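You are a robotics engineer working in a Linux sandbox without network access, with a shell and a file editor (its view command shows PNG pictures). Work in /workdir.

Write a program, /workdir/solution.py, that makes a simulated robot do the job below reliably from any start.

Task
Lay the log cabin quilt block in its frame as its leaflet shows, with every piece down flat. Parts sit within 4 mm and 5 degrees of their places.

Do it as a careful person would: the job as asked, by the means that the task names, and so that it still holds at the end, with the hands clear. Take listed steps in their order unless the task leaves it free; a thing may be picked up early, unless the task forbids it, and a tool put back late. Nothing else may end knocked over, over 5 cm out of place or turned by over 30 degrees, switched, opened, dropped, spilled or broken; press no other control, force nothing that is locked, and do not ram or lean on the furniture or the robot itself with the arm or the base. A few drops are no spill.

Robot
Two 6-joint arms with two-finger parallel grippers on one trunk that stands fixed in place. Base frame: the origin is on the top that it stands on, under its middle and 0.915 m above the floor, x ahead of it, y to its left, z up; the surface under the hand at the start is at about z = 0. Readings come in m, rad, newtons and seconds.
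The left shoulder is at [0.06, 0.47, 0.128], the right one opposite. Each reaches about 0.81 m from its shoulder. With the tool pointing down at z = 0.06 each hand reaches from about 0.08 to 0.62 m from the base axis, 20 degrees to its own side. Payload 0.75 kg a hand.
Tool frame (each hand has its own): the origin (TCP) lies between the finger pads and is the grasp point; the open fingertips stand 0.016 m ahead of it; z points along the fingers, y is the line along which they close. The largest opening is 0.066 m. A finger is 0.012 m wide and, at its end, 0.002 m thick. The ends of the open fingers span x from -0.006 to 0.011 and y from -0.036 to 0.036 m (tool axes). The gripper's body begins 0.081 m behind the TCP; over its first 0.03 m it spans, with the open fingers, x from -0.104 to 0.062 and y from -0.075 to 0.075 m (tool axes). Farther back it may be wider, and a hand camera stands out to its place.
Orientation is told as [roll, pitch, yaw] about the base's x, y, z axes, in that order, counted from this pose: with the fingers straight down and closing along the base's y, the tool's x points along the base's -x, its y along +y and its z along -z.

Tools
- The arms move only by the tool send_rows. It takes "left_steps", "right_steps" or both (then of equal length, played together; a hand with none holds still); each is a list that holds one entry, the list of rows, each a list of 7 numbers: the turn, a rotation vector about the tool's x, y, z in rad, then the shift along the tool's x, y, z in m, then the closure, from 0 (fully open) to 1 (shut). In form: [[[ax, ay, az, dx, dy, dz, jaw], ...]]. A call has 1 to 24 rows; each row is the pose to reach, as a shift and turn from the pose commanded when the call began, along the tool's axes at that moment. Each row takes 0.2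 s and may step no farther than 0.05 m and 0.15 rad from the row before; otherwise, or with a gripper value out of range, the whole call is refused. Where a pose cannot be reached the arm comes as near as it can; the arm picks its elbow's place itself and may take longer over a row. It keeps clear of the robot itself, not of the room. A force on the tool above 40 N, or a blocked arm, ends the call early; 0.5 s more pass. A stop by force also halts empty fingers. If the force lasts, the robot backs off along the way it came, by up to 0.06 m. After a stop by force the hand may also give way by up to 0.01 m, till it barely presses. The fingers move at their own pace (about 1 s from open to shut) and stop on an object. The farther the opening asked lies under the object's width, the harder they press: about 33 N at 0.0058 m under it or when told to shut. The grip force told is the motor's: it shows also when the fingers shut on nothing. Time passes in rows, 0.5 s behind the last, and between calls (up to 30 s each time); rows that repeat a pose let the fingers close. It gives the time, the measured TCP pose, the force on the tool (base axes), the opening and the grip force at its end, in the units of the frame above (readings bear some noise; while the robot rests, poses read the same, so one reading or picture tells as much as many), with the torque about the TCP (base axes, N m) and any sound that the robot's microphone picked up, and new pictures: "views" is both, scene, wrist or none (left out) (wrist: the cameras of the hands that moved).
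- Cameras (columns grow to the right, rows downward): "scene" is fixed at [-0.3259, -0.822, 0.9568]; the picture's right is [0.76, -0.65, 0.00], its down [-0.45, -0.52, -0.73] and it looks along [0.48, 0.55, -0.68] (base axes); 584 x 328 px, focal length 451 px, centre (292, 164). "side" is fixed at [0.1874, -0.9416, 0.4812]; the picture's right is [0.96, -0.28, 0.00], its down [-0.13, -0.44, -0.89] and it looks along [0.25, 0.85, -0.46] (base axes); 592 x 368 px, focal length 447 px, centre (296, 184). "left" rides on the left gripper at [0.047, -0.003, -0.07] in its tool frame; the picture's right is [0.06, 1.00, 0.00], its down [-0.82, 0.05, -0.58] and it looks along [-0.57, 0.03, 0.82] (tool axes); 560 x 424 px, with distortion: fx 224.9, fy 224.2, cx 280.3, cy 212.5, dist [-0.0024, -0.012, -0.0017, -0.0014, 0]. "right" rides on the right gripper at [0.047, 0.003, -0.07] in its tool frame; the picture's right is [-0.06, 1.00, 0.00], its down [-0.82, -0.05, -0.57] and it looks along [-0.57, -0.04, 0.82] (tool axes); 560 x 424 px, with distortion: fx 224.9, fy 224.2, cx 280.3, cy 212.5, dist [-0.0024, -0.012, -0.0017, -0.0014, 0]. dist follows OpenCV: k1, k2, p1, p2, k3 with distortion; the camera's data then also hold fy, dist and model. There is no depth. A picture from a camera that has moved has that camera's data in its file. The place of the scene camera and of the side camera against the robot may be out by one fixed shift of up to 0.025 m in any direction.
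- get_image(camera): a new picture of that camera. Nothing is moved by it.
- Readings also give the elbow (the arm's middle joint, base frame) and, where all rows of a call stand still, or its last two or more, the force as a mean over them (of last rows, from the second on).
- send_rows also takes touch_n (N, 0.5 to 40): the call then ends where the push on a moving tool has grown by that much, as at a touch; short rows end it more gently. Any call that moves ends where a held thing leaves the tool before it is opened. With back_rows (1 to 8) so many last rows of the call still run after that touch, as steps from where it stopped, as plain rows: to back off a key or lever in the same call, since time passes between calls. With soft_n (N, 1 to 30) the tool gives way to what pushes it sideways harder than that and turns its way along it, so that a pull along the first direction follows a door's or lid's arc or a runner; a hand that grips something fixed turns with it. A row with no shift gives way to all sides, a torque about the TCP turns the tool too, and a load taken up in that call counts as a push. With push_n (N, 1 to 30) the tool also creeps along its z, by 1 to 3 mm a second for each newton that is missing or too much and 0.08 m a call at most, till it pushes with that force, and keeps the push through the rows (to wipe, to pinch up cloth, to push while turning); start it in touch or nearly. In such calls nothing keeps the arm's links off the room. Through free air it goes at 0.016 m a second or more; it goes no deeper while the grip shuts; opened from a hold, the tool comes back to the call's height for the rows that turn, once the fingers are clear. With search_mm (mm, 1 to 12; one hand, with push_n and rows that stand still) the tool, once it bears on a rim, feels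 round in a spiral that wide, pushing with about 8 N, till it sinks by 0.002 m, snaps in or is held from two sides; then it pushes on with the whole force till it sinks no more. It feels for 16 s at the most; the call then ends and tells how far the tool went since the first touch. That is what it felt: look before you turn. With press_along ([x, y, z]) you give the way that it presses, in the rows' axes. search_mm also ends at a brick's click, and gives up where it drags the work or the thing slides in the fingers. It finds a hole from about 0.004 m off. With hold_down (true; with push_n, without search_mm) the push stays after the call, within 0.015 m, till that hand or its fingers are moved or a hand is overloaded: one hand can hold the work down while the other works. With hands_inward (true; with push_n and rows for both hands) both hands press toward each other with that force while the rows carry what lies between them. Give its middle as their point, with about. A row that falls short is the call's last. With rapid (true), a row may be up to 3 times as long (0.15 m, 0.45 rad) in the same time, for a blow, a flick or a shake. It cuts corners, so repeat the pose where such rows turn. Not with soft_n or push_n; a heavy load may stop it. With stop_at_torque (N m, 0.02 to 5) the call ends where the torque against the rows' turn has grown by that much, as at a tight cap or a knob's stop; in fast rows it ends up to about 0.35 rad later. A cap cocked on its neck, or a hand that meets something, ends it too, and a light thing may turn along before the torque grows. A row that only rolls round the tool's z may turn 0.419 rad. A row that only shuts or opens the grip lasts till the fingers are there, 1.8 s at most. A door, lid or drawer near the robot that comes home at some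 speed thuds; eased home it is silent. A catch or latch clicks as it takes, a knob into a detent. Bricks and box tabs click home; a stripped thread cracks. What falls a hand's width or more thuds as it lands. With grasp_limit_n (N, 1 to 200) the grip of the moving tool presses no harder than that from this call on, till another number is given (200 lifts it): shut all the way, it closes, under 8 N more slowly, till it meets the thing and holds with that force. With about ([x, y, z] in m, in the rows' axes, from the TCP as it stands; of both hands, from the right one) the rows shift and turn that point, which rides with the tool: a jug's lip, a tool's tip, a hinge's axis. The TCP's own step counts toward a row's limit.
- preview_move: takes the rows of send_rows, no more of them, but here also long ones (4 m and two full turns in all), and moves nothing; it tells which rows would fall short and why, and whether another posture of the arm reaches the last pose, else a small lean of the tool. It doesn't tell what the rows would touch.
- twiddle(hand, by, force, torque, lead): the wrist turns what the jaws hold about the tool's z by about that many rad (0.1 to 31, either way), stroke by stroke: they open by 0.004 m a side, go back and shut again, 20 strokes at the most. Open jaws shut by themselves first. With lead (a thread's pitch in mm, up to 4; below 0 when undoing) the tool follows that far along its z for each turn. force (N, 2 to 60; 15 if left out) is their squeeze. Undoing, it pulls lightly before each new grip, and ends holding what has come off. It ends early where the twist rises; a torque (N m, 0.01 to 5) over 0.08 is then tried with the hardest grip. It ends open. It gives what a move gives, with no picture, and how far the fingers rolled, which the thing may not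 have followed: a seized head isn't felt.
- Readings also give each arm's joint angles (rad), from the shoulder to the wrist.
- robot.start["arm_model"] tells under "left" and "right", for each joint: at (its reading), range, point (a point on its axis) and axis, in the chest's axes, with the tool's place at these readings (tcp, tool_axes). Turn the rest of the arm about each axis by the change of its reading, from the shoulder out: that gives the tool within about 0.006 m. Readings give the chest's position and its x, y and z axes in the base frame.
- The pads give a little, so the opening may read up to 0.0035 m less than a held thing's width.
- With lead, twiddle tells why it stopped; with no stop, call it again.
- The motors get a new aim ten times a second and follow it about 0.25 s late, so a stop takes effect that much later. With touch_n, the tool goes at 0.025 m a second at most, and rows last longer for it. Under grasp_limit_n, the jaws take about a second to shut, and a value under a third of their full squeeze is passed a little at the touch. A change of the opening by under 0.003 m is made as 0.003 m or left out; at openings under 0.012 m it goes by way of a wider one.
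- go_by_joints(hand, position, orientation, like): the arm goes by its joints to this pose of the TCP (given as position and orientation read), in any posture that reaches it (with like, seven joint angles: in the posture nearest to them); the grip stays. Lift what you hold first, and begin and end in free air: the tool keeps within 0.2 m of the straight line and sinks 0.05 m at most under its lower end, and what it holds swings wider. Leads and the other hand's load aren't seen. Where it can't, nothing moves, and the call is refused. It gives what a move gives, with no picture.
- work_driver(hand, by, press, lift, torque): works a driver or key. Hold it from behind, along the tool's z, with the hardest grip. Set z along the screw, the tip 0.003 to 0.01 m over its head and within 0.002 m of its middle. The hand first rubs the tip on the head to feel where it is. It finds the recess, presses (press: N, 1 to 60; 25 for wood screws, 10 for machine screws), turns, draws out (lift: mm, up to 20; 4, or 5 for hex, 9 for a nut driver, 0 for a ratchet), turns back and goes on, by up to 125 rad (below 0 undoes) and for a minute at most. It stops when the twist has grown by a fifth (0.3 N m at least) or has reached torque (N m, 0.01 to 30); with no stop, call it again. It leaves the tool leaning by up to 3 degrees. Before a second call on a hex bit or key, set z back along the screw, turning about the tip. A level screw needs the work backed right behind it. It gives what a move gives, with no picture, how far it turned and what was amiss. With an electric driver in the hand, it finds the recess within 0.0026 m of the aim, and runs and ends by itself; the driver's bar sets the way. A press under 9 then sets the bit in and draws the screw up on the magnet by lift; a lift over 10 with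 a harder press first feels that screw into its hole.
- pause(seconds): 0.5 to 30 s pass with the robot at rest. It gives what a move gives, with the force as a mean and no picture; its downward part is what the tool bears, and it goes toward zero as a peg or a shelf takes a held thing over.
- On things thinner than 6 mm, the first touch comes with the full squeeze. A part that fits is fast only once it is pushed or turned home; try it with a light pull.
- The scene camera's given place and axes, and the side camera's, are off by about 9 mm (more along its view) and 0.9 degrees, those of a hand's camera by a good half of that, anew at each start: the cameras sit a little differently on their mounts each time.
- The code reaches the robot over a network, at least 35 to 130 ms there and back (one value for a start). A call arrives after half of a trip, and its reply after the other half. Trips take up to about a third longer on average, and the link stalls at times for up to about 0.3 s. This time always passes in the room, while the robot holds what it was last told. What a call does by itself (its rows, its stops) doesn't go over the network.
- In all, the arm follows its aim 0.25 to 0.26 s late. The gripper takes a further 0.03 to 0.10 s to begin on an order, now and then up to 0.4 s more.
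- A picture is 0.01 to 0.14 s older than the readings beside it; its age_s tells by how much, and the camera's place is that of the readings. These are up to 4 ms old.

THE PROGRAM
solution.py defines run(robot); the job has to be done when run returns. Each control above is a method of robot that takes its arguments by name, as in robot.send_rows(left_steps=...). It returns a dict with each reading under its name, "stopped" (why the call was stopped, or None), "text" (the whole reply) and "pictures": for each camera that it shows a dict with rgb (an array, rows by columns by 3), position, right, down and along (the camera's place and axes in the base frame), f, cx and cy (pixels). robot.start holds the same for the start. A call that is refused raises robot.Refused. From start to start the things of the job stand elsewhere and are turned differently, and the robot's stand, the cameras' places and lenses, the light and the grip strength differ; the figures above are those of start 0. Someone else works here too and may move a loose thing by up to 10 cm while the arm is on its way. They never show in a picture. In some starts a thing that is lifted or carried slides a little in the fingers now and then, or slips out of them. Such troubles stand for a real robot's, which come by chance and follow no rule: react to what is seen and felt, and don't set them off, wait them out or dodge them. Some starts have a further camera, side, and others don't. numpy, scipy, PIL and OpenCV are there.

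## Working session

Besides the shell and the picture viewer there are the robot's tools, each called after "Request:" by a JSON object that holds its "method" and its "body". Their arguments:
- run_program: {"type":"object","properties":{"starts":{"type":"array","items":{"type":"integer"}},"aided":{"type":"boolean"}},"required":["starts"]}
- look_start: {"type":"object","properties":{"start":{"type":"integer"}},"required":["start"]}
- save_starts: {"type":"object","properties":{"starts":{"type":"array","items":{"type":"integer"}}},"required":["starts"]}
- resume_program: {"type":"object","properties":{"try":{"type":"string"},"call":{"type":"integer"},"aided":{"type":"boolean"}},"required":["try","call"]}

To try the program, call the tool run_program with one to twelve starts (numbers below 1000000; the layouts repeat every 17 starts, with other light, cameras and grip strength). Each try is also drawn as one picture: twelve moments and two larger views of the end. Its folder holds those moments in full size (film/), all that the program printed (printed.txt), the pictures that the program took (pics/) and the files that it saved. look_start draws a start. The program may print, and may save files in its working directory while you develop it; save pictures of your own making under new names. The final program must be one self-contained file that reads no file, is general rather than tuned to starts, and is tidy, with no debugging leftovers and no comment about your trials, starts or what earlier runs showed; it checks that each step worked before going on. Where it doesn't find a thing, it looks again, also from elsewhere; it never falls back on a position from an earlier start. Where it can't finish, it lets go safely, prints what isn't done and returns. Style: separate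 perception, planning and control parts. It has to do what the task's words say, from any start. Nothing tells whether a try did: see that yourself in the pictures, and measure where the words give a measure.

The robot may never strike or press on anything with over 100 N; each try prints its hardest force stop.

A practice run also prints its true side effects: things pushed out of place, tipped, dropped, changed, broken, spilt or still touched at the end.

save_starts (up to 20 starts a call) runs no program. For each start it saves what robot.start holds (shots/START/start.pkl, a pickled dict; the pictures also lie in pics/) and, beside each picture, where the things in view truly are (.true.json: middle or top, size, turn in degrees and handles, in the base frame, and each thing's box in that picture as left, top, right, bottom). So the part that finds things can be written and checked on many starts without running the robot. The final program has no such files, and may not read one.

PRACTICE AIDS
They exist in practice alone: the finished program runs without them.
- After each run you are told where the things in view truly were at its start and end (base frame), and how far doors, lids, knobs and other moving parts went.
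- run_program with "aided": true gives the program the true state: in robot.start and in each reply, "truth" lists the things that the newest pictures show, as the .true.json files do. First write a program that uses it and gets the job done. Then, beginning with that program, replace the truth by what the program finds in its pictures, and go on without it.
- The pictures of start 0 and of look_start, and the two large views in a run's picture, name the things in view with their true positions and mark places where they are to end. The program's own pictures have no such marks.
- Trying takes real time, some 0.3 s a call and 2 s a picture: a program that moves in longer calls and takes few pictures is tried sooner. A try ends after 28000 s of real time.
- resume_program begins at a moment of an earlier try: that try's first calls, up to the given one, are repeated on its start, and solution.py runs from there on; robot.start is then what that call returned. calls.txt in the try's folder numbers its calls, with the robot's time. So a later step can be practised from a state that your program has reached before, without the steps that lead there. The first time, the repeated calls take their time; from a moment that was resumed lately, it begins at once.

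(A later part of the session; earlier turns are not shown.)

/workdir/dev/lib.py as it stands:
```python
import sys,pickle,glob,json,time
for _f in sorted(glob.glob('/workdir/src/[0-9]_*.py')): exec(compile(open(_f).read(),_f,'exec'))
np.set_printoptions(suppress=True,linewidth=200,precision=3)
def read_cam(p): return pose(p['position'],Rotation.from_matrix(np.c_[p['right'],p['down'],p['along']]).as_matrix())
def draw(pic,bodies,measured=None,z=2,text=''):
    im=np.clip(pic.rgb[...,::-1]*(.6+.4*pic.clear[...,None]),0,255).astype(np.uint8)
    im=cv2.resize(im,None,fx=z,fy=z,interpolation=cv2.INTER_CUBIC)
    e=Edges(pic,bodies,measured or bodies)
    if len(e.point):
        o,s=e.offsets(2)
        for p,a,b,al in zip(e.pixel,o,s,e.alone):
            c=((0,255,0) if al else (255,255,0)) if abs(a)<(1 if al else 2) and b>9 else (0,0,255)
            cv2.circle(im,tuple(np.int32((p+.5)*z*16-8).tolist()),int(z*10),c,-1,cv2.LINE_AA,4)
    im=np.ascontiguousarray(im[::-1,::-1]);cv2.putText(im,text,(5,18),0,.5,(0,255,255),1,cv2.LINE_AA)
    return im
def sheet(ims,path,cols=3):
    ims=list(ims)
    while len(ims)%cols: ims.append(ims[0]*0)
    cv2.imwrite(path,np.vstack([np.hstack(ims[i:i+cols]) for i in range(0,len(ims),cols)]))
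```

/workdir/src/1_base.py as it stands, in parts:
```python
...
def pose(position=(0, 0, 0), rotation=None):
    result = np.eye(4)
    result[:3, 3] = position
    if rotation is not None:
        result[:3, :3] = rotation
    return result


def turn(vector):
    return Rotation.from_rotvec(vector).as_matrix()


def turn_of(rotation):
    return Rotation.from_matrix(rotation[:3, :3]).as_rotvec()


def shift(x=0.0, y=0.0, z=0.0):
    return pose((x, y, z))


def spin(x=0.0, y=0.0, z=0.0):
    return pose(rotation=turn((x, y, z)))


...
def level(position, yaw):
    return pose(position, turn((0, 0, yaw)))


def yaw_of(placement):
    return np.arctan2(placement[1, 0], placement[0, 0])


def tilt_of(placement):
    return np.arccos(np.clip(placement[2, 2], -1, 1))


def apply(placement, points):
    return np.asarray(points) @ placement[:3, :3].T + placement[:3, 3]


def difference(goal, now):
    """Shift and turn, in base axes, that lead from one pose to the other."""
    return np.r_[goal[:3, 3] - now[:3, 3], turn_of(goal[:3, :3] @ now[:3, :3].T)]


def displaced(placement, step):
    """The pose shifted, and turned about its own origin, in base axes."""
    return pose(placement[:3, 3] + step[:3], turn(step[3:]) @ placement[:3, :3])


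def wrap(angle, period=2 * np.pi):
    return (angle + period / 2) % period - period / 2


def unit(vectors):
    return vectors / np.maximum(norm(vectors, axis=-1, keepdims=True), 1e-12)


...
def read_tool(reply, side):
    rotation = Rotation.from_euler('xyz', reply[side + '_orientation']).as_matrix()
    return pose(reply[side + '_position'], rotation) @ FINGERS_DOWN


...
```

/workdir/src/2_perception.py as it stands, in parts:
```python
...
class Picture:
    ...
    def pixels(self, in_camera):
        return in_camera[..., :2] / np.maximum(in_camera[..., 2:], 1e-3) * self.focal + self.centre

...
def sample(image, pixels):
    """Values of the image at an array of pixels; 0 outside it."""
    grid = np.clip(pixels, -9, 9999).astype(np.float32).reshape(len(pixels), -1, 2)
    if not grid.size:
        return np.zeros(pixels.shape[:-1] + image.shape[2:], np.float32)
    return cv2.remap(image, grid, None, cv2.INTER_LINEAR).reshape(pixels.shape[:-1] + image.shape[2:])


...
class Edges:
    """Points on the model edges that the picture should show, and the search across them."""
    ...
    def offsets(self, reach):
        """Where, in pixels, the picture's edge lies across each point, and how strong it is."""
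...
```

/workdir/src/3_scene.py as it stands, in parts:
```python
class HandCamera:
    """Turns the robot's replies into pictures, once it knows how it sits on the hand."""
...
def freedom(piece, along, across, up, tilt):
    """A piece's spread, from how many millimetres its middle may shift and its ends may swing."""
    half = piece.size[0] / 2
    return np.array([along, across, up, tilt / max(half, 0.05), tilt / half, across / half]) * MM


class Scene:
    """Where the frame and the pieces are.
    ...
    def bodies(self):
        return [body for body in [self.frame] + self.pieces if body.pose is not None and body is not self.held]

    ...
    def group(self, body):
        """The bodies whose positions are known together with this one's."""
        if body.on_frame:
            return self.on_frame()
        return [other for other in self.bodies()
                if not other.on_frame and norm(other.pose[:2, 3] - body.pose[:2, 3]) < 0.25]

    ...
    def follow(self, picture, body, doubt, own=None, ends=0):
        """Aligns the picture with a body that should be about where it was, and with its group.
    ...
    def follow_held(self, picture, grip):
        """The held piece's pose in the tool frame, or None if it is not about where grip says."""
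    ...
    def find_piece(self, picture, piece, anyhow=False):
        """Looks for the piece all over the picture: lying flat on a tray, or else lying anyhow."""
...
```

```bash
cd /workdir && python3 - <<'E'
s=open('src/2_perception.py').read()
s=s.replace('''    grid = np.clip(pixels, -9, 9999).astype(np.float32).reshape(len(pixels), -1, 2)
    if not grid.size:
        return np.zeros(pixels.shape[:-1] + image.shape[2:], np.float32)
''','''    if not pixels.size:
        return np.zeros(pixels.shape[:-1] + image.shape[2:], np.float32)
    grid = np.clip(pixels, -9, 9999).astype(np.float32).reshape(len(pixels), -1, 2)
''')
open('src/2_perception.py','w').write(s)
E
cat > src/4_control.py <<'E'


# ======================================================================================
# Control
# ======================================================================================

class Mishap(Exception):
    """A step did not go as planned; it can be tried again."""


class Chain:
    """The kinematics of one arm, from the robot's own model."""

    JOINTS = [0, 1, 3, 4, 5, 6]
    STRAIGHTEST_ELBOW = 0.5

    def __init__(self, start, side):
        model, chest = start['arm_model'][side], np.asarray(start['chest position'])
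        self.rest = np.array(model['at'])[self.JOINTS]
        self.points = np.array(model['point'])[self.JOINTS] + chest
        self.axes = unit(np.array(model['axis'])[self.JOINTS])
        self.tool = pose(model['tcp'] + chest, Rotation.from_matrix(np.transpose(model['tool_axes'])).as_matrix())
        self.shoulder = self.points[1]
        self.wrist = apply(inv(self.tool), self.points[4])
        stretched = self.rest.copy()
        stretched[2] = self.STRAIGHTEST_ELBOW
        self.span = norm(apply(self.forward(stretched)[0], self.wrist) - self.shoulder)

    def forward(self, angles):
        """The tool's pose and its Jacobian."""
        motion, points, axes = np.eye(4), [], []
        for point, axis, rotation in zip(self.points, self.axes, turn(self.axes * (angles - self.rest)[:, None])):
            points.append(apply(motion, point))
            axes.append(motion[:3, :3] @ axis)
            motion = motion @ pose(point - rotation @ point, rotation)
        tool = motion @ self.tool
        return tool, np.hstack([np.cross(axes, tool[:3, 3] - points), axes]).T

    def inverse(self, goal, angles):
        for _ in range(30):
            tool, jacobian = self.forward(angles)
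            error = difference(goal, tool)
            if abs(error).max() < 1e-6:
                return angles
            step = np.linalg.solve(jacobian.T @ jacobian + 1e-6 * np.eye(6), jacobian.T @ error)
            angles = angles + step / max(1, abs(step).max() / 0.2)
        raise Mishap('a pose is out of reach')

    def spare_reach(self, tool):
        return self.span - norm(apply(tool, self.wrist) - self.shoulder)

    def drawn_in(self, tool):
        """The pose, moved level toward the shoulder if it is beyond reach."""
        out = apply(tool, self.wrist) - self.shoulder
        excess = norm(out[:2]) - np.sqrt(max(self.span ** 2 - out[2] ** 2, 0.01))
        return shift(*-unit(out[:2]) * max(excess, 0)) @ tool


class Arm:
    """Moves one hand to true poses.

    The readings are corrected by what the pictures told.  Each soft joint only moves once its
    command leads it by enough to overcome weight and friction, so the rows carry that lead.
    """

    WIDEST = 0.066
    FAST, SLOW, GENTLE = 28 * MM, 12 * MM, 3 * MM       # mean way per row
    TURN_PER_METRE = 3.2                                # a row's turn per way

    def __init__(self, robot, side):
        self.robot, self.side, self.chain = robot, side, Chain(robot.start, side)
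        self.reply = robot.start
        self.command = None                 # the pose last sent; unknown at first and after a stop
        self.closure = 0.0
        self.error = np.zeros(6)            # true pose less reading, in the axes of the arm's plane
        self.learnt = np.zeros((2, 6))      # additions to the leads, backward and forward

    @property
    def reading(self):
        return read_tool(self.reply, self.side)

    @property
    def tool(self):
        return displaced(self.reading, self._error_at(self.reading))

    @property
    def opening(self):
        return self.reply[self.side + '_opening']

    def _plane(self, tool):
        x, y, _ = tool[:3, 3] - self.chain.shoulder
        return np.kron(np.eye(2), turn((0, 0, np.arctan2(y, x))))

    def _error_at(self, tool):
        return self._plane(tool) @ self.error

    def correct(self, true_tool):
        self.error = self._plane(self.reading).T @ difference(true_tool, self.reading)

    def _as_read(self, tool):
        return displaced(tool, -self._error_at(tool))

    def reaches(self, tool):
        return self.chain.spare_reach(self._as_read(tool)) >= 0

    def _angles(self):
        return self.chain.inverse(self.reading, np.array(self.reply[self.side + '_joint angles'])[Chain.JOINTS])

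    def _leads(self, tool):
        """How far each joint's command has to lead it, backward and forward."""
        reach = norm((tool[:3, 3] - self.chain.shoulder)[:2])
        return self.learnt + 1e-3 * np.array([[-4, -3 - 87 * reach, -16.3, -3, -5.5, -4],
                                              [4, 11 - 29 * reach, 3.3, 3, 6.5, 4.5]])

    def _path(self, goals, pace):
        """Poses a row apart, easing into and out of each goal."""
        path = [self.reading]
        for goal in goals:
            first = path[-1]
            step = difference(goal, first)
            rows = int(np.ceil(max(norm(step[:3]), norm(step[3:]) / self.TURN_PER_METRE) / pace)) + 1
            path += [displaced(first, step * (1 - np.cos(np.pi * row / rows)) / 2) for row in range(1, rows + 1)]
        return path

    def _travel(self, goals, pace):
        """Follows a path in the readings' terms.  Gives the joints' last directions and misses."""
        path, angles = self._path(goals, pace), [self._angles()]
        for tool in path[1:]:
            angles.append(self.chain.inverse(tool, angles[-1]))
        changes = np.diff(angles, axis=0)
        directions = np.sign(changes) * (abs(changes) > 1e-4)
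        commands = []
        for tool, joints, direction in zip(path, angles, np.vstack([directions[0], directions])):
            backward, forward = self._leads(tool)
            commands.append(self.chain.forward(joints + (backward + forward + direction * (forward - backward)) / 2)[0])
        self._send(commands)
        return directions[-1], angles[-1] - self._angles()

    def _send(self, commands):
        poses = [self.command]
        for command in commands:
            first = poses[-1]
            step = difference(command, first)
            parts = int(max(norm(step[:3]) / 0.049, norm(step[3:]) / 0.147)) + 1
            poses += [displaced(first, step * (part + 1) / parts) for part in range(parts)]
        for batch in np.array_split(poses[1:], np.ceil(len(poses) / 24)):
            steps = inv(self.command) @ batch
            self._rows([[*turn_of(step), *step[:3, 3]] for step in steps])
            self.command = batch[-1]

    def _rows(self, rows):
        rows = [[*map(float, row), self.closure] for row in rows]
        self._note(self.robot.send_rows(**{self.side + '_steps': [rows]}, views='none'))

    def _note(self, reply):
        self.reply = reply
        trouble = reply['stopped'] or ('out of reach' if 'out of reach' in reply['text'] else None)
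        if trouble:
            self.command = None
            raise Mishap(f'the {self.side} arm stopped: {trouble}')

    def move(self, *goals, pace=FAST, within=None):
        """Goes through the poses; in free air, within tells how near to settle at the last."""
        goals = [self._as_read(goal) for goal in goals]
        directions, misses = self._travel(goals, pace)
        for attempt in range(3 if within else 0):
            for row, direction in enumerate((-1, 1)):
                self.learnt[row] += (0.8 if attempt else 0.4) * misses * (directions == direction)
            self.learnt = np.clip(self.learnt, -6e-3, 6e-3)
            miss = difference(goals[-1], self.reading)
            if max(abs(miss[:3]).max(), 0.1 * abs(miss[3:]).max()) < within:
                break
            directions, misses = self._travel(goals[-1:], self.GENTLE)

    def regain(self, height):
        """Rises to free air and goes there by the joints, after which the command is known."""
        tool, angles = self.reading, self._angles()
        goal = self.chain.drawn_in(level((*tool[:2, 3], max(height, tool[2, 3])), yaw_of(tool @ FINGERS_DOWN))
                                   @ FINGERS_DOWN)
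        if tool[2, 3] < height - 0.01:
            self.command = self.chain.forward(angles + self._leads(tool).mean(0))[0]
            self._travel([self.chain.drawn_in(shift(z=height - tool[2, 3]) @ tool)], self.SLOW)
        self.command = None
        self._note(self.robot.go_by_joints(
            hand=self.side, position=goal[:3, 3].tolist(), orientation=[0.0, 0.0, float(yaw_of(goal @ FINGERS_DOWN))],
            like=list(self.reply[self.side + '_joint angles'])))
        self.command = goal

    def set_fingers(self, opening):
        closure = float(np.clip(1 - opening / self.WIDEST, 0, 1))
        if closure != self.closure:
            self.closure = closure
            self._rows([np.zeros(6)])

    def photograph(self):
        self.reply = self.robot.get_image(camera=self.side)
        return self.reply
E
cat > dev/t3.py <<'E'
exec(open('/workdir/dev/lib.py').read())
for i in range(17):
    r=pickle.load(open(f'shots/{i}/start.pkl','rb'))
    T={}
    for f in glob.glob(f'shots/{i}/pics/*.true.json'):
        for t in json.load(open(f))['things']: T[t['name']]=t
    t=T['quilt block frame'];F=level(t['centre'][:2]+[0],wrap(t['yaw']*DEG,np.pi/2))
    L,R=Chain(r,'left'),Chain(r,'right')
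    sp=lambda c,x,y,z:round(c.spare_reach(F@shift(x,y,z)@FINGERS_DOWN)*1e3)
    print(i,L.shoulder,R.shoulder,L.wrist,round(L.span,4),'left col',sp(L,0,.084,.10),'right: col',sp(R,0,.092,.115),'far',sp(R,.088,0,.1),'lefttray',min(round(L.spare_reach(pose(T[p.name]['centre'][:2]+[.12])@FINGERS_DOWN)*1e3) for p in PATTERN if T[p.name]['centre'][1]>0))
for e in(.1,.2,.3,.4,.5,.6):
    q=L.rest.copy();q[2]=e;print(e,norm(apply(L.forward(q)[0],L.wrist)-L.shoulder))
E
python3 dev/t3.py
```

```text
0 [0.06  0.47  0.128] [ 0.06  -0.47   0.128] [-0.   0.  -0.2] 0.5989 left col 47 right: col 63 far 104 lefttray 152
1 [0.06  0.47  0.128] [ 0.06  -0.47   0.128] [-0.  -0.  -0.2] 0.5989 left col 33 right: col 43 far 91 lefttray 161
2 [0.06  0.47  0.128] [ 0.06  -0.47   0.128] [-0.  -0.  -0.2] 0.5989 left col 45 right: col 96 far 138 lefttray 180
3 [0.06  0.47  0.128] [ 0.06  -0.47   0.128] [-0.  -0.  -0.2] 0.5989 left col 16 right: col 69 far 95 lefttray 160
4 [0.06  0.47  0.128] [ 0.06  -0.47   0.128] [-0.  -0.  -0.2] 0.5989 left col 63 right: col 50 far 103 lefttray 170
5 [0.06  0.47  0.128] [ 0.06  -0.47   0.128] [-0.   0.  -0.2] 0.5989 left col 64 right: col 37 far 74 lefttray 156
6 [0.06  0.47  0.128] [ 0.06  -0.47   0.128] [-0.   0.  -0.2] 0.5989 left col 58 right: col 59 far 80 lefttray 145
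7 [0.06  0.47  0.128] [ 0.06  -0.47   0.128] [-0.   0.  -0.2] 0.5989 left col 72 right: col 44 far 91 lefttray 173
8 [0.06  0.47  0.128] [ 0.06  -0.47   0.128] [-0.  -0.  -0.2] 0.5989 left col 70 right: col 48 far 99 lefttray 154
9 [0.06  0.47  0.128] [ 0.06  -0.47   0.128] [-0.   0.  -0.2] 0.5989 left col 29 right: col 97 far 123 lefttray 156
10 [0.06  0.47  0.128] [ 0.06  -0.47   0.128] [-0.  -0.  -0.2] 0.599 left col 97 right: col 40 far 88 lefttray 192
11 [0.06  0.47  0.128] [ 0.06  -0.47   0.128] [-0.  -0.  -0.2] 0.5989 left col 77 right: col 51 far 103 lefttray 169
12 [0.06  0.47  0.128] [ 0.06  -0.47   0.128] [-0.  -0.  -0.2] 0.5989 left col 38 right: col 39 far 92 lefttray 164
13 [0.06  0.47  0.128] [ 0.06  -0.47   0.128] [-0.   0.  -0.2] 0.5989 left col 48 right: col 30 far 67 lefttray 144
14 [0.06  0.47  0.128] [ 0.06  -0.47   0.128] [-0.   0.  -0.2] 0.5989 left col 43 right: col 62 far 120 lefttray 178
15 [0.06  0.47  0.128] [ 0.06  -0.47   0.128] [-0.   0.  -0.2] 0.5989 left col 71 right: col 52 far 88 lefttray 175
16 [0.06  0.47  0.128] [ 0.06  -0.47   0.128] [-0.  -0.  -0.2] 0.599 left col 72 right: col 56 far 120 lefttray 168
0.1 0.6052628507056569
0.2 0.6059571770205059
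0.3 0.6051370605880725
0.4 0.6028045518213184
0.5 0.5989654823552218
0.6 0.5936294505149385
```

```bash
cd /workdir && cat > src/5_planning.py <<'E'


# ======================================================================================
# Planning
# ======================================================================================

GRIP_DEPTH = 6 * MM         # a laid piece stands only 8 mm above its outer neighbour
CLEAR_HEIGHT = 62 * MM      # what travels stays above this, and so above every piece
FARTHEST_GRIP = 0.40        # farther ahead the hand would meet what stands behind the work
ATTEMPTS = 8                # mishaps allowed per piece


class Unfinished(Exception):
    """The job cannot be completed."""


class Seat:
    """Where a piece lies once all before it are pushed outward, and the walls around it.

    Its x points to the end that goes in first, the one with the higher wall; side tells which way
    along its y the outer wall is, and is 0 for the hearth.
    """

    def __init__(self, piece, walls):
        """walls maps (axis, sign) to the distance and top of the free space's wall; it is updated."""
        self.size = length, width, height = piece.size
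        along = int(abs(piece.place[0, 0]) < 0.5)
        across, side = 1 - along, int(np.sign(piece.place[1 - along, 3]))
        end = max((1, -1), key=lambda sign: walls[along, sign][1])
        centre = np.array([(walls[axis, 1][0] - walls[axis, -1][0]) / 2 for axis in (0, 1)])
        if side:
            centre[across] = side * (walls[across, side][0] - width / 2)
            walls[across, side] = (walls[across, side][0] - width, FLOOR + height)
        self.pose = level((*centre, 0), along * np.pi / 2 + (end < 0) * np.pi)
        self.side = side * np.sign(self.pose[across, 1])
        self.slack = walls[along, 1][0] + walls[along, -1][0] - length
        self.first_wall, self.last_wall = walls[along, end][1], walls[along, -end][1]

    def at(self, along, outward, first_end, last_end):
        """A pose in the frame's axes: off the seat's middle, its ends' undersides at these heights."""
        return (self.pose @ shift(along, outward * self.side, (first_end + last_end) / 2)
                @ spin(y=np.arcsin((last_end - first_end) / self.size[0])) @ shift(z=self.size[2] / 2))

    def way_in(self):
        """The poses above the seat, on the way down, and on the way into its corner.

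        A log dips one end in, well clear of the walls, and slides up to that end's wall; that
        brings the other end clear, so it can go down level.  The hearth goes straight down.
        """
        down = FLOOR + 1 * MM
        if not self.side:
            above = self.first_wall + 5 * MM
            return self.at(0, 0, above, above), [self.at(0, 0, down, down)], []
        first, last = self.first_wall - 4.5 * MM, self.last_wall + 3.5 * MM
        back, ahead, inward = self.slack / 2 - 4.5 * MM, 3 * MM - self.slack / 2, -4 * MM
        return (self.at(back, inward, first + 9.5 * MM, last + 9.5 * MM),
                [self.at(back, inward, first, last), self.at(ahead, inward, first, last),
                 self.at(ahead, inward, down, down)],
                [self.at(0, inward, down, down), self.at(0, 2 * MM, down, down)])

    def misfit(self, placement):
        """For a pose in the frame's axes: how far the worse end is off along, across and upward."""
        ends = apply(inv(self.pose) @ placement, np.array([(1, 0, -1), (-1, 0, -1)]) * self.size / 2)
        return np.array([abs(ends[:, 0].mean()), abs(ends[:, 1]).max(), ends[:, 2].max() - FLOOR])


class Hand:
    """An arm with its camera."""

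    def __init__(self, robot, side):
        self.arm, self.camera = Arm(robot, side), HandCamera(side, robot.start)
        self.outward = 1 if side == 'left' else -1
        self.easy_yaw = -30 * DEG * self.outward
        self.looked_from = None     # where the hand was when a picture last fixed its pose
        self.parked = False

    def picture(self):
        return self.camera.picture(self.arm.photograph(), self.arm.tool)

    def trust(self, picture):
        self.arm.correct(picture.tool)
        self.looked_from = picture.tool

    def station(self, ahead, aside, height=0.25):
        return self.arm.chain.drawn_in(shift(ahead, aside * self.outward, height) @ FINGERS_DOWN)

    def easiest(self, piece, placement, grip):
        """The turn of the piece into itself that spares the wrist, for a pose and a grip."""
        period = np.pi / 2 if piece.size[0] == piece.size[1] else np.pi
        off = yaw_of(placement @ inv(grip) @ FINGERS_DOWN) - self.easy_yaw
        return spin(z=wrap(off, period) - off)


class Job:
    def __init__(self, robot):
        self.robot, self.scene = robot, Scene()
        self.left, self.right = self.hands = Hand(robot, 'left'), Hand(robot, 'right')
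        walls = {(axis, sign): (OPENING, RIM_TOP) for axis in (0, 1) for sign in (1, -1)}
        self.seats = {piece: Seat(piece, walls) for piece in self.scene.pieces}
        self.holder = None      # the hand that holds scene.held
        self.grip = None        # and that piece's pose in its tool frame

    # ---- getting about ----

    def travel_height(self, hand):
        below = self.scene.held.size[2] if hand is self.holder else 15 * MM
        return CLEAR_HEIGHT + below + FINGERTIP - GRIP_DEPTH

    def aloft(self, hand, tool):
        return hand.arm.chain.drawn_in(shift(z=max(0, self.travel_height(hand) - tool[2, 3])) @ tool)

    def travel(self, hand, goal, within=None):
        """Goes up, over and down to the goal, the other hand having made way."""
        for other in self.hands:
            if other is not hand and not other.parked:
                self.park(other)
        hand.parked = False
        self._fly(hand, goal, within)

    def _fly(self, hand, goal, within=None):
        here = hand.arm.tool
        stops = [self.aloft(hand, tool) for tool in (here, goal) if tool[2, 3] < self.travel_height(hand) - 4 * MM]
        hand.arm.move(*stops, goal, within=within)

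    def park(self, hand):
        self._fly(hand, hand.station(0.2, 0.36, 0.2))
        hand.parked = True

    # ---- looking ----

    def look(self, hand, body, own=None, ends=0):
        """Takes a picture and brings the hand's pose, the grip and the body's group up to date."""
        scene, picture = self.scene, hand.picture()
        if hand is self.holder:
            grip = scene.follow_held(picture, self.grip)
            if grip is None:
                raise Mishap(f'the {scene.held.name} is not seen in the fingers')
            self.grip = grip
        doubts = [Scene.AFAR]
        if hand.looked_from is not None and norm(picture.tool[:3, 3] - hand.looked_from[:3, 3]) < 0.05:
            doubts.insert(0, Scene.CLOSE_BY)
        seen = any(scene.follow(picture, body, doubt, own, ends) for doubt in doubts)
        if not seen and body.on_frame and scene.find_frame(picture):
            hand.trust(picture)
            seen = scene.follow(picture, body, Scene.CLOSE_BY, own, ends)
        if seen:
            hand.trust(picture)
        return seen, picture

    def calibrate(self, hand):
        for aside in (0.3, 0.2, 0.4):
            self.travel(hand, hand.station(0.2, aside, 0.2))
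            replies = []
            for opening in (25 * MM, 45 * MM):
                hand.arm.set_fingers(opening)
                replies.append(hand.arm.photograph())
            if hand.camera.calibrate(replies):
                return
        raise Unfinished(f'the {hand.arm.side} camera does not show the fingers')

    def find_frame(self, hand):
        hand.arm.set_fingers(Arm.WIDEST)
        for ahead, aside in ((0.19, 0.07), (0.28, 0.12), (0.19, 0.22), (0.3, 0.3)):
            self.travel(hand, hand.station(ahead, aside))
            picture = hand.picture()
            if self.scene.find_frame(picture):
                hand.trust(picture)
                return True
        return False

    def search(self, wanted, hands):
        """Looks over the table from place after place until the wanted pieces are found."""
        for ahead, aside in ((0.18, 0.24), (0.19, 0.42), (0.31, 0.38), (0.28, 0.2), (0.2, 0.08), (0.28, 0.1)):
            for hand in hands:
                if all(piece.pose is not None for piece in wanted):
                    return
                hand.arm.set_fingers(Arm.WIDEST)
                self.travel(hand, hand.station(ahead, aside))
                picture = hand.picture()
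                for piece in wanted:
                    if piece.pose is None:
                        self.scene.find_piece(picture, piece, anyhow=len(wanted) == 1)

    def view_of(self, hand, piece):
        """A pose from which the hand's camera sees all of the piece."""
        length, _, height = piece.size
        piece.pose = piece.pose @ hand.easiest(piece, piece.pose, FINGERS_DOWN)
        over = level(piece.pose[:3, 3], yaw_of(piece.pose)) @ shift(-max(0, length / 2 - 25 * MM), 0, height / 2 + 66 * MM)
        return self.aloft(hand, over @ FINGERS_DOWN)

    # ---- taking and putting ----

    def grasp_of(self, piece):
        length, _, height = piece.size
        back = np.clip((piece.pose[0, 3] - FARTHEST_GRIP) * piece.pose[0, 0], -length / 4, length / 4)
        back *= piece.pose[0, 3] > FARTHEST_GRIP
        return piece.pose @ shift(-back, 0, height / 2 + FINGERTIP - GRIP_DEPTH) @ FINGERS_DOWN

    def reaches(self, hand, piece, placement):
        height = CLEAR_HEIGHT + piece.size[2] + FINGERTIP - GRIP_DEPTH
        return hand.arm.reaches(shift(*placement[:2, 3], height) @ FINGERS_DOWN)

    def hand_for(self, piece):
        able = [hand for hand in (self.right, self.left) if self.reaches(hand, piece, piece.pose)]
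        if not able:
            raise Unfinished(f'the {piece.name} is out of reach')
        seat = self.scene.frame.pose @ self.seats[piece].pose
        return max(able, key=lambda hand: self.reaches(hand, piece, seat))

    def pick(self, hand, piece):
        arm, scene, width = hand.arm, self.scene, piece.size[1]
        arm.set_fingers(width + 16 * MM)
        self.travel(hand, self.view_of(hand, piece))
        seen, picture = self.look(hand, piece, freedom(piece, 4, 3, 3, 0 if piece.flat else 3), ends=1)
        if not seen:
            scene.find_piece(picture, piece, anyhow=True)
            raise Mishap(f'the {piece.name} is not where it was')
        arm.move(self.grasp_of(piece) @ shift(z=-GRIP_DEPTH - 10 * MM), within=2 * MM)
        if not self.look(hand, piece, freedom(piece, 1, 1, 1, 0 if piece.flat else 2), ends=1)[0]:
            raise Mishap(f'the {piece.name} has moved')
        grasp = self.grasp_of(piece)
        arm.move(grasp @ shift(z=-GRIP_DEPTH - 5 * MM), grasp, pace=Arm.SLOW, within=0.7 * MM)
        self.holder, scene.held, self.grip = hand, piece, inv(grasp) @ piece.pose
        piece.laid = piece.on_frame = False
        arm.set_fingers(width - 7 * MM)
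        self.check_hold()
        arm.move(self.aloft(hand, arm.tool), pace=Arm.SLOW)
        self.check_hold()

    def holds(self):
        return -4.5 * MM < self.holder.arm.opening - self.scene.held.size[1] < 2 * MM

    def check_hold(self):
        if not self.holds():
            raise Mishap(f'the {self.scene.held.name} is not in the fingers')

    def let_go(self):
        """Opens the fingers and draws them up off the piece."""
        arm, piece = self.holder.arm, self.scene.held
        piece.pose = arm.tool @ self.grip
        self.holder = self.scene.held = None
        arm.set_fingers(piece.size[1] + 12 * MM)
        arm.move(arm.tool @ shift(z=-20 * MM), pace=Arm.SLOW)

    def line_up(self, hand, placement, within):
        """Brings the held piece to a pose in the frame's axes until the picture shows it there."""
        frame = self.scene.frame
        for _ in range(5):
            self.check_hold()
            if not self.look(hand, frame)[0]:
                raise Mishap('the frame is not where it was')
            goal = frame.pose @ placement @ inv(self.grip)
            miss = difference(goal, hand.arm.tool)
            if max(abs(miss[:3]).max(), abs(miss[3:]).max() * self.scene.held.size[0] / 2) < within:
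                return
            hand.arm.move(self.above(hand, goal), goal, pace=Arm.SLOW, within=0.4 * MM)
        raise Mishap(f'the {self.scene.held.name} does not line up')

    @staticmethod
    def above(hand, goal):
        return shift(z=max(0, (hand.arm.tool[2, 3] - goal[2, 3]) / 2)) @ goal

    def insert(self, hand, piece):
        arm, frame, seat = hand.arm, self.scene.frame, self.seats[piece]
        above, downward, outward = seat.way_in()
        flip = hand.easiest(piece, frame.pose @ above, self.grip)

        def tools(placements):
            return [frame.pose @ placement @ flip @ inv(self.grip) for placement in placements]

        self.travel(hand, self.aloft(hand, *tools([above])))
        self.line_up(hand, above @ flip, 1.2 * MM)
        arm.move(*tools(downward), pace=Arm.GENTLE)
        self.look(hand, frame)
        if seat.misfit(inv(frame.pose) @ arm.tool @ self.grip)[2] > 4 * MM:
            raise Mishap(f'the {piece.name} does not go down')
        if outward:
            arm.move(*tools(outward), pace=Arm.GENTLE)
        self.let_go()
        piece.on_frame, piece.flat = True, True

    def hand_on(self, hand, piece):
        """Rests the piece on the first log, where both hands reach it."""
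        frame, support = self.scene.frame, self.scene.pieces[0]
        rest = self.seats[support].at(0, 3 * MM, FLOOR, FLOOR) @ shift(z=(support.size[2] + piece.size[2]) / 2)
        if not (support.laid and all(self.reaches(each, piece, frame.pose @ rest) for each in self.hands)):
            raise Unfinished(f'the {piece.name} cannot be handed on')
        rest = rest @ hand.easiest(piece, frame.pose @ rest, self.grip)
        self.travel(hand, self.aloft(hand, frame.pose @ rest @ inv(self.grip)))
        self.line_up(hand, shift(z=8 * MM) @ rest, 2 * MM)
        hand.arm.move(frame.pose @ shift(z=0.5 * MM) @ rest @ inv(self.grip), pace=Arm.GENTLE)
        self.let_go()
        piece.pose, piece.on_frame, piece.flat = frame.pose @ rest, True, True

    def check(self, hand, piece):
        """Looks whether the piece lies flat in its seat."""
        frame, seat = self.scene.frame, self.seats[piece]
        self.travel(hand, self.view_of(hand, piece))
        if not self.look(hand, piece, freedom(piece, 2, 1.5, 2, 2), ends=1)[0]:
            raise Mishap(f'the {piece.name} is not where it was put')
        along, across, up = seat.misfit(inv(frame.pose) @ piece.pose)
        piece.flat = up < 2 * MM
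        if not piece.flat or along > seat.slack / 2 + 1 * MM or across > (1.2 if seat.side else 3) * MM:
            raise Mishap(f'the {piece.name} does not sit well')
        piece.pose = level((*piece.pose[:2, 3], FLOOR + piece.size[2] / 2), yaw_of(piece.pose))
        piece.laid = True

    # ---- the whole ----

    def advance(self, piece):
        """Takes the piece one stage nearer to its seat."""
        if self.holder is None:
            self.search([piece], self.hands)
            if piece.pose is None:
                raise Unfinished(f'the {piece.name} is not to be found')
            self.pick(self.hand_for(piece), piece)
        hand = self.holder
        if self.reaches(hand, piece, self.scene.frame.pose @ self.seats[piece].pose):
            self.insert(hand, piece)
            self.check(hand, piece)
        else:
            self.hand_on(hand, piece)

    def recover(self):
        for hand in self.hands:
            if hand.arm.command is None:
                hand.arm.regain(self.travel_height(hand))
        if self.holder and not self.holds():
            hand, piece = self.holder, self.scene.held
            self.holder = self.scene.held = piece.pose = None
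            hand.arm.set_fingers(Arm.WIDEST)
            self._fly(hand, hand.station(hand.arm.tool[0, 3] - 0.05, hand.outward * hand.arm.tool[1, 3], 0.18))
            self.scene.find_piece(hand.picture(), piece, anyhow=True)

    def work(self):
        self.recover()
        for hand in self.hands:
            self.calibrate(hand)
        for hand in self.hands:
            if not self.find_frame(hand):
                raise Unfinished('the frame is not to be found')
        self.search(self.scene.pieces, self.hands)
        for piece in self.scene.pieces:
            mishaps = 0
            while not piece.laid:
                try:
                    self.advance(piece)
                except Mishap as mishap:
                    print(f'Trying again: {mishap}.')
                    mishaps += 1
                    if mishaps > ATTEMPTS:
                        raise Unfinished(mishap) from None
                    self.recover()

    def leave(self):
        for hand in self.hands:
            self.park(hand)


def run(robot):
    job = Job(robot)
    try:
        job.work()
        print('The quilt block is laid.')
    except Unfinished as reason:
        missing = ', '.join(piece.name for piece in job.scene.pieces if not piece.laid)
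        print(f'Not done, as {reason}.  Not laid: {missing}.')
    job.leave()
E
cat > dev/hooks.py <<'E'


# ---------------- development hooks ----------------
import pickle as _pickle, time as _time, os as _os, traceback as _tb
np.set_printoptions(suppress=True, linewidth=200, precision=1)
_LOG = open('log.txt', 'w'); _S = dict(n=0, call=0, t=0, job=None, replies=[]); _ims = []
def log(*a):
    print(f'[{_S["call"]:3d} {_S["t"]:5.0f}]', *a, file=_LOG); _LOG.flush()
_print = print
def print(*a, **k):
    _print(*a, **k)
    if 'file' not in k: log('PRINT', *a)
_U = np.array([MM] * 3 + [DEG] * 3)
def _draw(pic, bodies, measured=None, z=1.5, text=''):
    im = np.clip(pic.rgb[..., ::-1] * (.7 + .3 * pic.clear[..., None]), 0, 255).astype(np.uint8)
    im = cv2.resize(im, None, fx=z, fy=z, interpolation=cv2.INTER_CUBIC)
    e = Edges(pic, bodies, measured or bodies)
    if len(e.point):
        o, s = e.offsets(2)
        for p, a, b, al in zip(e.pixel, o, s, e.alone):
            c = ((0, 255, 0) if al else (255, 255, 0)) if abs(a) < (1 if al else 2) and b > 9 else (0, 0, 255)
            cv2.circle(im, tuple(np.int32((p + .5) * z * 16 - 8).tolist()), int(z * 10), c, -1, cv2.LINE_AA, 4)
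    im = np.ascontiguousarray(im[::-1, ::-1]); cv2.putText(im, text, (5, 18), 0, .55, (0, 255, 255), 1, cv2.LINE_AA)
    return im
def _save(pic, bodies, text, measured=None):
    _os.makedirs('ov', exist_ok=True); _S['n'] += 1
    cv2.imwrite(f'ov/{_S["call"]:03d}_{_S["n"]:03d}.jpg', _draw(pic, bodies, measured, text=f'{_S["call"]} {text}'), [1, 85])
def _wrap(cls, name):
    def deco(f):
        old = getattr(cls, name); setattr(cls, name, lambda *a, **k: f(old, *a, **k))
    return deco
_sup = []
@_wrap(Fit, 'support')
def _(old, s, *b):
    r = old(s, *b); _sup[:] = [f'L{r.length:.0f} e{r.edges:.2f} c{r.colour:.2f} ends{[round(float(x),2) for x in r.ends]}', s]
    if _S.get('snap'): _S['last'] = (s.picture.camera.copy(), {x: x.pose.copy() for x in s.bodies})
    return r
@_wrap(Scene, 'follow')
def _(old, s, pic, body, doubt, own=None, ends=0):
    _S['snap'] = True; r = old(s, pic, body, doubt, own, ends); _S['snap'] = False; f = _sup[1]
    log('  follow', body.name, 'CLOSE' if doubt is s.CLOSE_BY else 'AFAR', r, _sup[0], 'cam', f.moved[None] * doubt / _U, '' if own is None else f'own {f.moved[body] * f.spreads[body] / _U}')
    if r: _save(pic, s.bodies(), f'follow {body.name} {_sup[0]}', s.group(body))
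    else:
        keep = pic.camera, {x: x.pose for x in _S['last'][1]}; pic.camera = _S['last'][0]
        for x, p in _S['last'][1].items(): x.pose = p
        _save(pic, s.bodies(), f'FAILED follow {body.name} {_sup[0]}', s.group(body)); pic.camera = keep[0]
        for x, p in keep[1].items(): x.pose = p
    return r
@_wrap(Scene, 'follow_held')
def _(old, s, pic, grip):
    clear = pic.clear.copy(); r = old(s, pic, grip)
    nominal = inv(shift(z=s.held.size[2] / 2 + FINGERTIP - GRIP_DEPTH) @ FINGERS_DOWN)
    log('  held', _sup[0], None if r is None else difference(inv(nominal) @ r, pose()) / _U)
    after, pic.clear = pic.clear, clear; _save(pic, s.bodies() + [s.held], f'held {r is not None} {_sup[0]}', [s.held]); pic.clear = after
    return r
@_wrap(Scene, 'find_frame')
def _(old, s, pic):
    r = old(s, pic); log('  find_frame', r, _sup[:1], s.frame.pose is not None and (s.frame.pose[:2, 3] / MM, round(yaw_of(s.frame.pose) / DEG, 1)))
    _save(pic, s.bodies(), f'find_frame {r}'); return r
@_wrap(Scene, 'find_piece')
def _(old, s, pic, piece, anyhow=False):
    r = old(s, pic, piece, anyhow)
    if r or anyhow:
        log('  find_piece', piece.name, r, r and (piece.pose[:3, 3] / MM, round(yaw_of(piece.pose) / DEG, 1), round(tilt_of(piece.pose) / DEG, 1), piece.on_frame))
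        _save(pic, s.bodies(), f'find {piece.name} {r}')
    return r
@_wrap(Arm, 'move')
def _(old, s, *goals, **k):
    c = _S['call']
    old(s, *goals, **k)
    log('  move', s.side[0], goals[-1][:3, 3] / MM, round(yaw_of(goals[-1] @ FINGERS_DOWN) / DEG), 'miss', difference(s.tool, goals[-1]) / _U, 'calls', _S['call'] - c, 'op', round(s.opening / MM, 1))
@_wrap(Seat, 'misfit')
def _(old, s, placement):
    r = old(s, placement); e = apply(inv(s.pose) @ placement, np.array([(1, 0, -1), (-1, 0, -1)]) * s.size / 2); e = e[np.argsort(-e[:, 0])]
    log('  MISFIT along %.1f' % (e[:, 0].mean() / MM), 'outward', e[:, 1] * (s.side or 1) / MM, 'up', (e[:, 2] - FLOOR) / MM); return r
@_wrap(HandCamera, 'calibrate')
def _(old, s, replies):
    m = s.mount; r = old(s, replies); log('  mount', s.side, r, difference(s.mount, m) / _U); return r
for _n in [n for n in ('pick', 'insert', 'hand_on', 'check', 'recover', 'search', 'let_go', 'inspect', 'nudge') if hasattr(Job, n)]:
    def _mk(n):
        @_wrap(Job, n)
        def _(old, s, *a, **k):
            log(n.upper(), *[x.name if hasattr(x, 'name') else x.arm.side for x in a if isinstance(x, (Piece, Hand))], 'err', *[h.arm.error[2:] / _U[2:] for h in s.hands]); return old(s, *a, **k)
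    _mk(_n)
class _Spy:
    def __init__(s, robot): s._r = robot; s.start = robot.start; s.Refused = robot.Refused
    def __getattr__(s, n):
        f = getattr(s._r, n)
        def g(**k):
            r = f(**k); _S['call'] += 1; _S['t'] = r.get('t', _S['t'])
            if r.get('stopped') or 'sound' in r['text'] or 'heard' in r['text']: log('REPLY', r['stopped'], [l for l in r['text'].split('\n') if not l.startswith(('left_', 'right_', 'chest'))])
            _S['replies'].append((n, {**r, 'pictures': {c: {a: b for a, b in p.items() if a != 'rgb'} for c, p in r['pictures'].items()}}))
            return r
        return g
_run = run
def run(robot):
    t0 = _time.process_time()
    try: _run(_Spy(robot))
    except Exception: log(_tb.format_exc()); raise
    finally:
        _pickle.dump((robot.start, _S['replies']), open('replies.pkl', 'wb')); log('cpu', round(_time.process_time() - t0))
E
cat > dev/build.sh <<'E'
#!/bin/sh
cd /workdir && cat src/[0-9]_*.py > solution.py
[ "$1" = final ] || cat dev/hooks.py >> solution.py
[ -f dev/extra.py ] && [ "$1" != final ] && cat dev/extra.py >> solution.py
python3 -m py_compile solution.py && rm -rf __pycache__ && wc -l solution.py
E
chmod +x dev/build.sh
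cat > dev/extra.py <<'E'
_adv = Job.advance
def _limited(s, piece):
    if s.scene.pieces.index(piece) >= 3: raise Unfinished('dev limit')
    _adv(s, piece)
Job.advance = _limited
ATTEMPTS = 2
E
dev/build.sh
```

```text
1459 solution.py
```

Request:
{"method": "run_program", "body": {"starts": [0]}}

```text
start 0: the program crashed; ended at 10 s after 8 calls; force stops 0; side effects: none; picture: runs/008_start0/film.png
truly, at the start (base frame, m): quilt block frame middle [0.255, -0.1, 0.012], turned -1.0 degrees; long blue log middle [0.259, 0.295, 0.013], turned 1.0 degrees; short blue log middle [0.251, 0.114, 0.013], turned 1.0 degrees; long pink log middle [0.272, 0.175, 0.013], turned 1.0 degrees; short pink log middle [0.3, 0.235, 0.013], turned 1.0 degrees; long purple log middle [0.372, -0.479, 0.017], turned 7.0 degrees; short purple log middle [0.255, -0.312, 0.017], turned 7.0 degrees; long yellow log middle [0.367, -0.359, 0.017], turned 7.0 degrees; short yellow log middle [0.256, -0.433, 0.017], turned 7.0 degrees; long green log middle [0.387, -0.417, 0.021], turned 7.0 degrees; short green log middle [0.237, -0.375, 0.021], turned 7.0 degrees; long cream log middle [0.385, -0.297, 0.021], turned 7.0 degrees; short cream log middle [0.168, 0.233, 0.021], turned 1.0 degrees; red hearth square middle [0.24, -0.495, 0.025], turned 7.0 degrees; long log tray middle [0.261, 0.202, 0.007], turned -89.0 degrees; cocoa packet middle [0.511, -0.034, 0.01], turned -98.0 degrees
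truly, at the end (base frame, m): quilt block frame middle [0.255, -0.1, 0.012], turned -1.0 degrees; long blue log middle [0.259, 0.295, 0.013], turned 1.0 degrees; short blue log middle [0.251, 0.114, 0.013], turned 1.0 degrees; long pink log middle [0.272, 0.175, 0.013], turned 1.0 degrees; short pink log middle [0.3, 0.235, 0.013], turned 1.0 degrees; long purple log middle [0.372, -0.479, 0.017], turned 7.0 degrees; short purple log middle [0.255, -0.312, 0.017], turned 7.0 degrees; long yellow log middle [0.367, -0.359, 0.017], turned 7.0 degrees; short yellow log middle [0.256, -0.433, 0.017], turned 7.0 degrees; long green log middle [0.387, -0.417, 0.021], turned 7.0 degrees; short green log middle [0.237, -0.375, 0.021], turned 7.0 degrees; long cream log middle [0.385, -0.297, 0.021], turned 7.0 degrees; short cream log middle [0.168, 0.233, 0.021], turned 1.0 degrees; red hearth square middle [0.24, -0.495, 0.025], turned 7.0 degrees; long log tray middle [0.261, 0.202, 0.007], turned -89.0 degrees; short log tray middle [0.319, -0.398, 0.007], turned -83.0 degrees
Traceback (most recent call last):
  File "solution.py", line 1450, in run
    try: _run(_Spy(robot))
         ~~~~^^^^^^^^^^^^^
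  File "solution.py", line 1347, in run
    job.work()
    ~~~~~~~~^^
  File "solution.py", line 1322, in work
    self.calibrate(hand)
    ~~~~~~~~~~~~~~^^^^^^
  File "solution.py", line 1141, in calibrate
    if hand.camera.calibrate(replies):
       ~~~~~~~~~~~~~~~~~~~~~^^^^^^^^^
  File "solution.py", line 1382, in <lambda>
    old = getattr(cls, name); setattr(cls, name, lambda *a, **k: f(old, *a, **k))
                                                                 ~^^^^^^^^^^^^^^
  File "solution.py", line 1430, in _
    m = s.mount; r = old(s, replies); log('  mount', s.side, r, difference(s.mount, m) / _U); return r
                     ~~~^^^^^^^^^^^^
  File "solution.py", line 588, in calibrate
    views = [(self.picture(reply, pose()), reply[self.side + '_opening']) for reply in replies]
              ~~~~~~~~~~~~^^^^^^^^^^^^^^^
  File "solution.py", line 583, in picture
    picture.hide_fingers(reply[self.side + '_opening'])
                         ~~~~~^^^^^^^^^^^^^^^^^^^^^^^^
KeyError: 'left_opening'
```

```bash
cd /workdir && wc -l src/*; cat runs/008_start0/log.txt | head; python3 - <<'E'
import pickle
s,rs=pickle.load(open('/workdir/runs/008_start0/replies.pkl','rb'))
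for n,r in rs[-3:]: print(n,{k:v for k,v in r.items()})
E
cat runs/008_start0/calls.txt; ls runs/008_start0/pics
```

```text
  165 src/1_base.py
  404 src/2_perception.py
  218 src/3_scene.py
  197 src/4_control.py
  368 src/5_planning.py
 1352 total
[  0     0] RECOVER err [0. 0. 0. 0.] [0. 0. 0. 0.]
[  3     4]   move r [ 200. -360.  200.] 0 miss [ 0.1 -0.5  0.7  0.3 -0.1  0.1] calls 1 op 66.0
[  4     7]   move l [200. 300. 200.] 0 miss [-1.2  0.2  0.8 -0.1 -0.   0.2] calls 1 op 66.0
[  8    10] Traceback (most recent call last):
  File "solution.py", line 1450, in run
    try: _run(_Spy(robot))
         ~~~~^^^^^^^^^^^^^
  File "solution.py", line 1347, in run
    job.work()
    ~~~~~~~~^^
get_image {'stopped': None, 'text': 'taken', 'taken': '', 'pictures': {'left': {'position': array([0.1509, 0.2991, 0.2713]), 'right': array([-0.0642,  0.9979,  0.002 ]), 'down': array([0.8193, 0.0515, 0.571 ]), 'along': array([ 0.5697,  0.0382, -0.821 ]), 'f': 224.9, 'cx': 280.3, 'cy': 212.5, 'fy': 224.2, 'dist': array([-0.0024, -0.012 , -0.0017, -0.0014,  0.    ]), 'model': 'radial', 'age_s': 0.034}}}
send_rows {'stopped': None, 'text': "t: 9.5\nleft_position: [0.1986, 0.302, 0.2004]\nleft_orientation: [0.004, 0.004, -0.002]\nleft_force: [2.4, -3.1, 1.0]\nleft_mean force: [2.34, -2.93, 0.81]\nleft_wrist_torque: [-0.09, 0.01, -0.01]\nleft_opening: 0.0454\nleft_finger_force: 0.0\nleft_joint angles: [0.88, -0.463, 0.0, 2.11, 0.002, 1.499, 0.876]\nleft_elbow: [0.0089, 0.5319, 0.4229]\nright_position: [0.1995, -0.3611, 0.2]\nright_orientation: [0.002, -0.004, 0.002]\nright_force: [3.0, 1.2, 1.1]\nright_mean force: [3.24, 1.28, 1.49]\nright_wrist_torque: [-0.04, 0.1, 0.02]\nright_opening: 0.066\nright_finger_force: 0.0\nright_joint angles: [0.661, -0.613, 0.0, 2.21, 0.0, 1.541, 0.658]\nright_elbow: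 [-0.0381, -0.546, 0.408]\nleft joints allow a turn about the tool's z of: [3.84, -2.094]\nchest position: [0.0001, 0.0, 0.1282]\nchest axes: [[1.0, 0.0, 0.0], [0.0, 1.0, 0.0], [0.0, 0.0, 1.0]]", 't': 9.5, 'left_position': [0.1986, 0.302, 0.2004], 'left_orientation': [0.004, 0.004, -0.002], 'left_force': [2.4, -3.1, 1.0], 'left_mean force': [2.34, -2.93, 0.81], 'left_wrist_torque': [-0.09, 0.01, -0.01], 'left_opening': 0.0454, 'left_finger_force': 0.0, 'left_joint angles': [0.88, -0.463, 0.0, 2.11, 0.002, 1.499, 0.876], 'left_elbow': [0.0089, 0.5319, 0.4229], 'right_position': [0.1995, -0.3611, 0.2], 'right_orientation': [0.002, -0.004, 0.002], 'right_force': [3.0, 1.2, 1.1], 'right_mean force': [3.24, 1.28, 1.49], 'right_wrist_torque': [-0.04, 0.1, 0.02], 'right_opening': 0.066, 'right_finger_force': 0.0, 'right_joint angles': [0.661, -0.613, 0.0, 2.21, 0.0, 1.541, 0.658], 'right_elbow': [-0.0381, -0.546, 0.408], "left joints allow a turn about the tool's z of": [3.84, -2.094], 'chest position': [0.0001, 0.0, 0.1282], 'chest axes': [[1.0, 0.0, 0.0], [0.0, 1.0, 0.0], [0.0, 0.0, 1.0]], 'pictures': {}}
get_image {'stopped': None, 'text': 'taken', 'taken': '', 'pictures': {'left': {'position': array([0.1508, 0.2995, 0.2712]), 'right': array([-0.058 ,  0.9983,  0.0019]), 'down': array([0.8194, 0.0464, 0.5712]), 'along': array([ 0.5702,  0.0347, -0.8208]), 'f': 224.9, 'cx': 280.3, 'cy': 212.5, 'fy': 224.2, 'dist': array([-0.0024, -0.012 , -0.0017, -0.0014,  0.    ]), 'model': 'radial', 'age_s': 0.044}}}
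1 0.9 s go_by_joints
2 1.6 s go_by_joints
3 4.0 s send_rows
4 7.1 s send_rows
5 8.5 s send_rows
6 8.5 s get_image
7 9.5 s send_rows
8 9.5 s get_image
000_left.json
000_left.png
000_right.json
000_right.png
000_scene.json
000_scene.png
000_side.json
000_side.png
007_left.json
007_left.png
009_left.json
009_left.png
```

```bash
cd /workdir && python3 - <<'E'
import pickle
s,rs=pickle.load(open('/workdir/runs/008_start0/replies.pkl','rb'))
for n,r in rs:
    if n!='get_image': print(n,r['t'],r['left_position'],r['left_orientation'],r['left_joint angles'],r['left_opening'],'|',r['right_position'],r['right_orientation'])
    else: print(r['pictures']['left']['position'],r['pictures']['left']['right'])
E
```

```text
go_by_joints 0.9 [0.2903, 0.0092, 0.2051] [0.019, 0.01, -0.001] [1.107, 0.649, 0.0, 0.674, 0.002, 1.841, 1.105] 0.066 | [0.2873, -0.2073, 0.2826] [-0.007, 0.005, 0.002]
go_by_joints 1.6 [0.2903, 0.0092, 0.2051] [0.019, 0.01, -0.001] [1.107, 0.649, 0.0, 0.674, 0.002, 1.841, 1.105] 0.066 | [0.2875, -0.2071, 0.2808] [-0.009, 0.007, 0.002]
send_rows 4.0 [0.2903, 0.0092, 0.205] [0.019, 0.01, -0.001] [1.107, 0.649, 0.0, 0.674, 0.002, 1.841, 1.105] 0.066 | [0.2001, -0.3605, 0.2007] [0.005, -0.002, 0.002]
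send_rows 7.1 [0.1988, 0.3002, 0.2008] [-0.002, 0.0, 0.004] [0.883, -0.461, 0.0, 2.108, 0.003, 1.494, 0.885] 0.066 | [0.1999, -0.361, 0.2002] [0.005, -0.002, 0.002]
send_rows 8.5 [0.1986, 0.3018, 0.2005] [0.002, 0.005, 0.005] [0.88, -0.461, 0.0, 2.108, 0.002, 1.499, 0.883] 0.0253 | [0.1996, -0.3611, 0.2] [0.002, -0.004, 0.002]
[0.1509 0.2991 0.2713] [-0.0642  0.9979  0.002 ]
send_rows 9.5 [0.1986, 0.302, 0.2004] [0.004, 0.004, -0.002] [0.88, -0.463, 0.0, 2.11, 0.002, 1.499, 0.876] 0.0454 | [0.1995, -0.3611, 0.2] [0.002, -0.004, 0.002]
[0.1508 0.2995 0.2712] [-0.058   0.9983  0.0019]
```

```bash
cd /workdir && python3 - <<'E'
s=open('src/4_control.py').read()
s=s.replace('''        commands = []
        for tool, joints, direction in zip(path, angles, np.vstack([directions[0], directions])):
            backward, forward = self._leads(tool)
            commands.append(self.chain.forward(joints + (backward + forward + direction * (forward - backward)) / 2)[0])
        self._send(commands)
''','''        commands = [self._command_for(*row) for row in zip(path, angles, np.vstack([directions[0], directions]))]
        self._send(commands + commands[-1:] * self.HOLD + [self._command_for(path[-1], angles[-1], 0)] * self.RELAX)
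''')
s=s.replace('''    def _path(self, goals, pace):''','''    def _command_for(self, tool, angles, directions):
        backward, forward = self._leads(tool)
        return self.chain.forward(angles + (backward + forward + directions * (forward - backward)) / 2)[0]

    def _path(self, goals, pace):''')
s=s.replace("self.command = self.chain.forward(angles + self._leads(tool).mean(0))[0]","self.command = self._command_for(tool, angles, 0)")
s=s.replace("    TURN_PER_METRE","    HOLD, RELAX = 2, 1\n    TURN_PER_METRE",1)
s=s.replace('''        self.reply = self.robot.get_image(camera=self.side)
        return self.reply
''','''        """The last readings together with a new picture."""
        return {**self.reply, 'pictures': self.robot.get_image(camera=self.side)['pictures']}
''')
open('src/4_control.py','w').write(s)
E
cat > dev/extra.py <<'E'
def run(robot):
    out=[];rng=np.random.default_rng(0);L=Arm(robot,'left');L.regain(.15);L.move(shift(.2,.35,.2)@FINGERS_DOWN)
    a=Arm(robot,'right');a.regain(.15)
    for p,yaw in(((.3,-.4,.12),0),((.25,-.02,.12),0),((.16,-.1,.12),1.57)):
        for hold,relax in((0,0),(1,1),(2,1),(5,1)):
            a.HOLD,a.RELAX=hold,relax
            base=level(p,yaw)@FINGERS_DOWN;a.move(base)
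            for size in (20,20,20,4,4,4,1,1,1):
                g=displaced(base if size==20 else a.reading,np.r_[rng.uniform(-1,1,3)*size*MM,rng.uniform(-1,1,3)*size*2e-3])
                q0=a._angles();d,m=a._travel([g],Arm.SLOW if size==20 else Arm.GENTLE);q1=a._angles();t1=a.reading
                a._note(robot.pause(seconds=1));q2=a._angles()
                a.set_fingers(.03 if a.opening>.035 else .04);q3=a._angles()
                out.append(dict(p=p,hold=hold,size=size,d=d,m=m,q=[q0,q1,q2,q3],miss=difference(g,t1),drift=difference(a.reading,t1)))
    _pickle.dump(out,open('out.pkl','wb'))
E
dev/build.sh
```

```text
1469 solution.py
```

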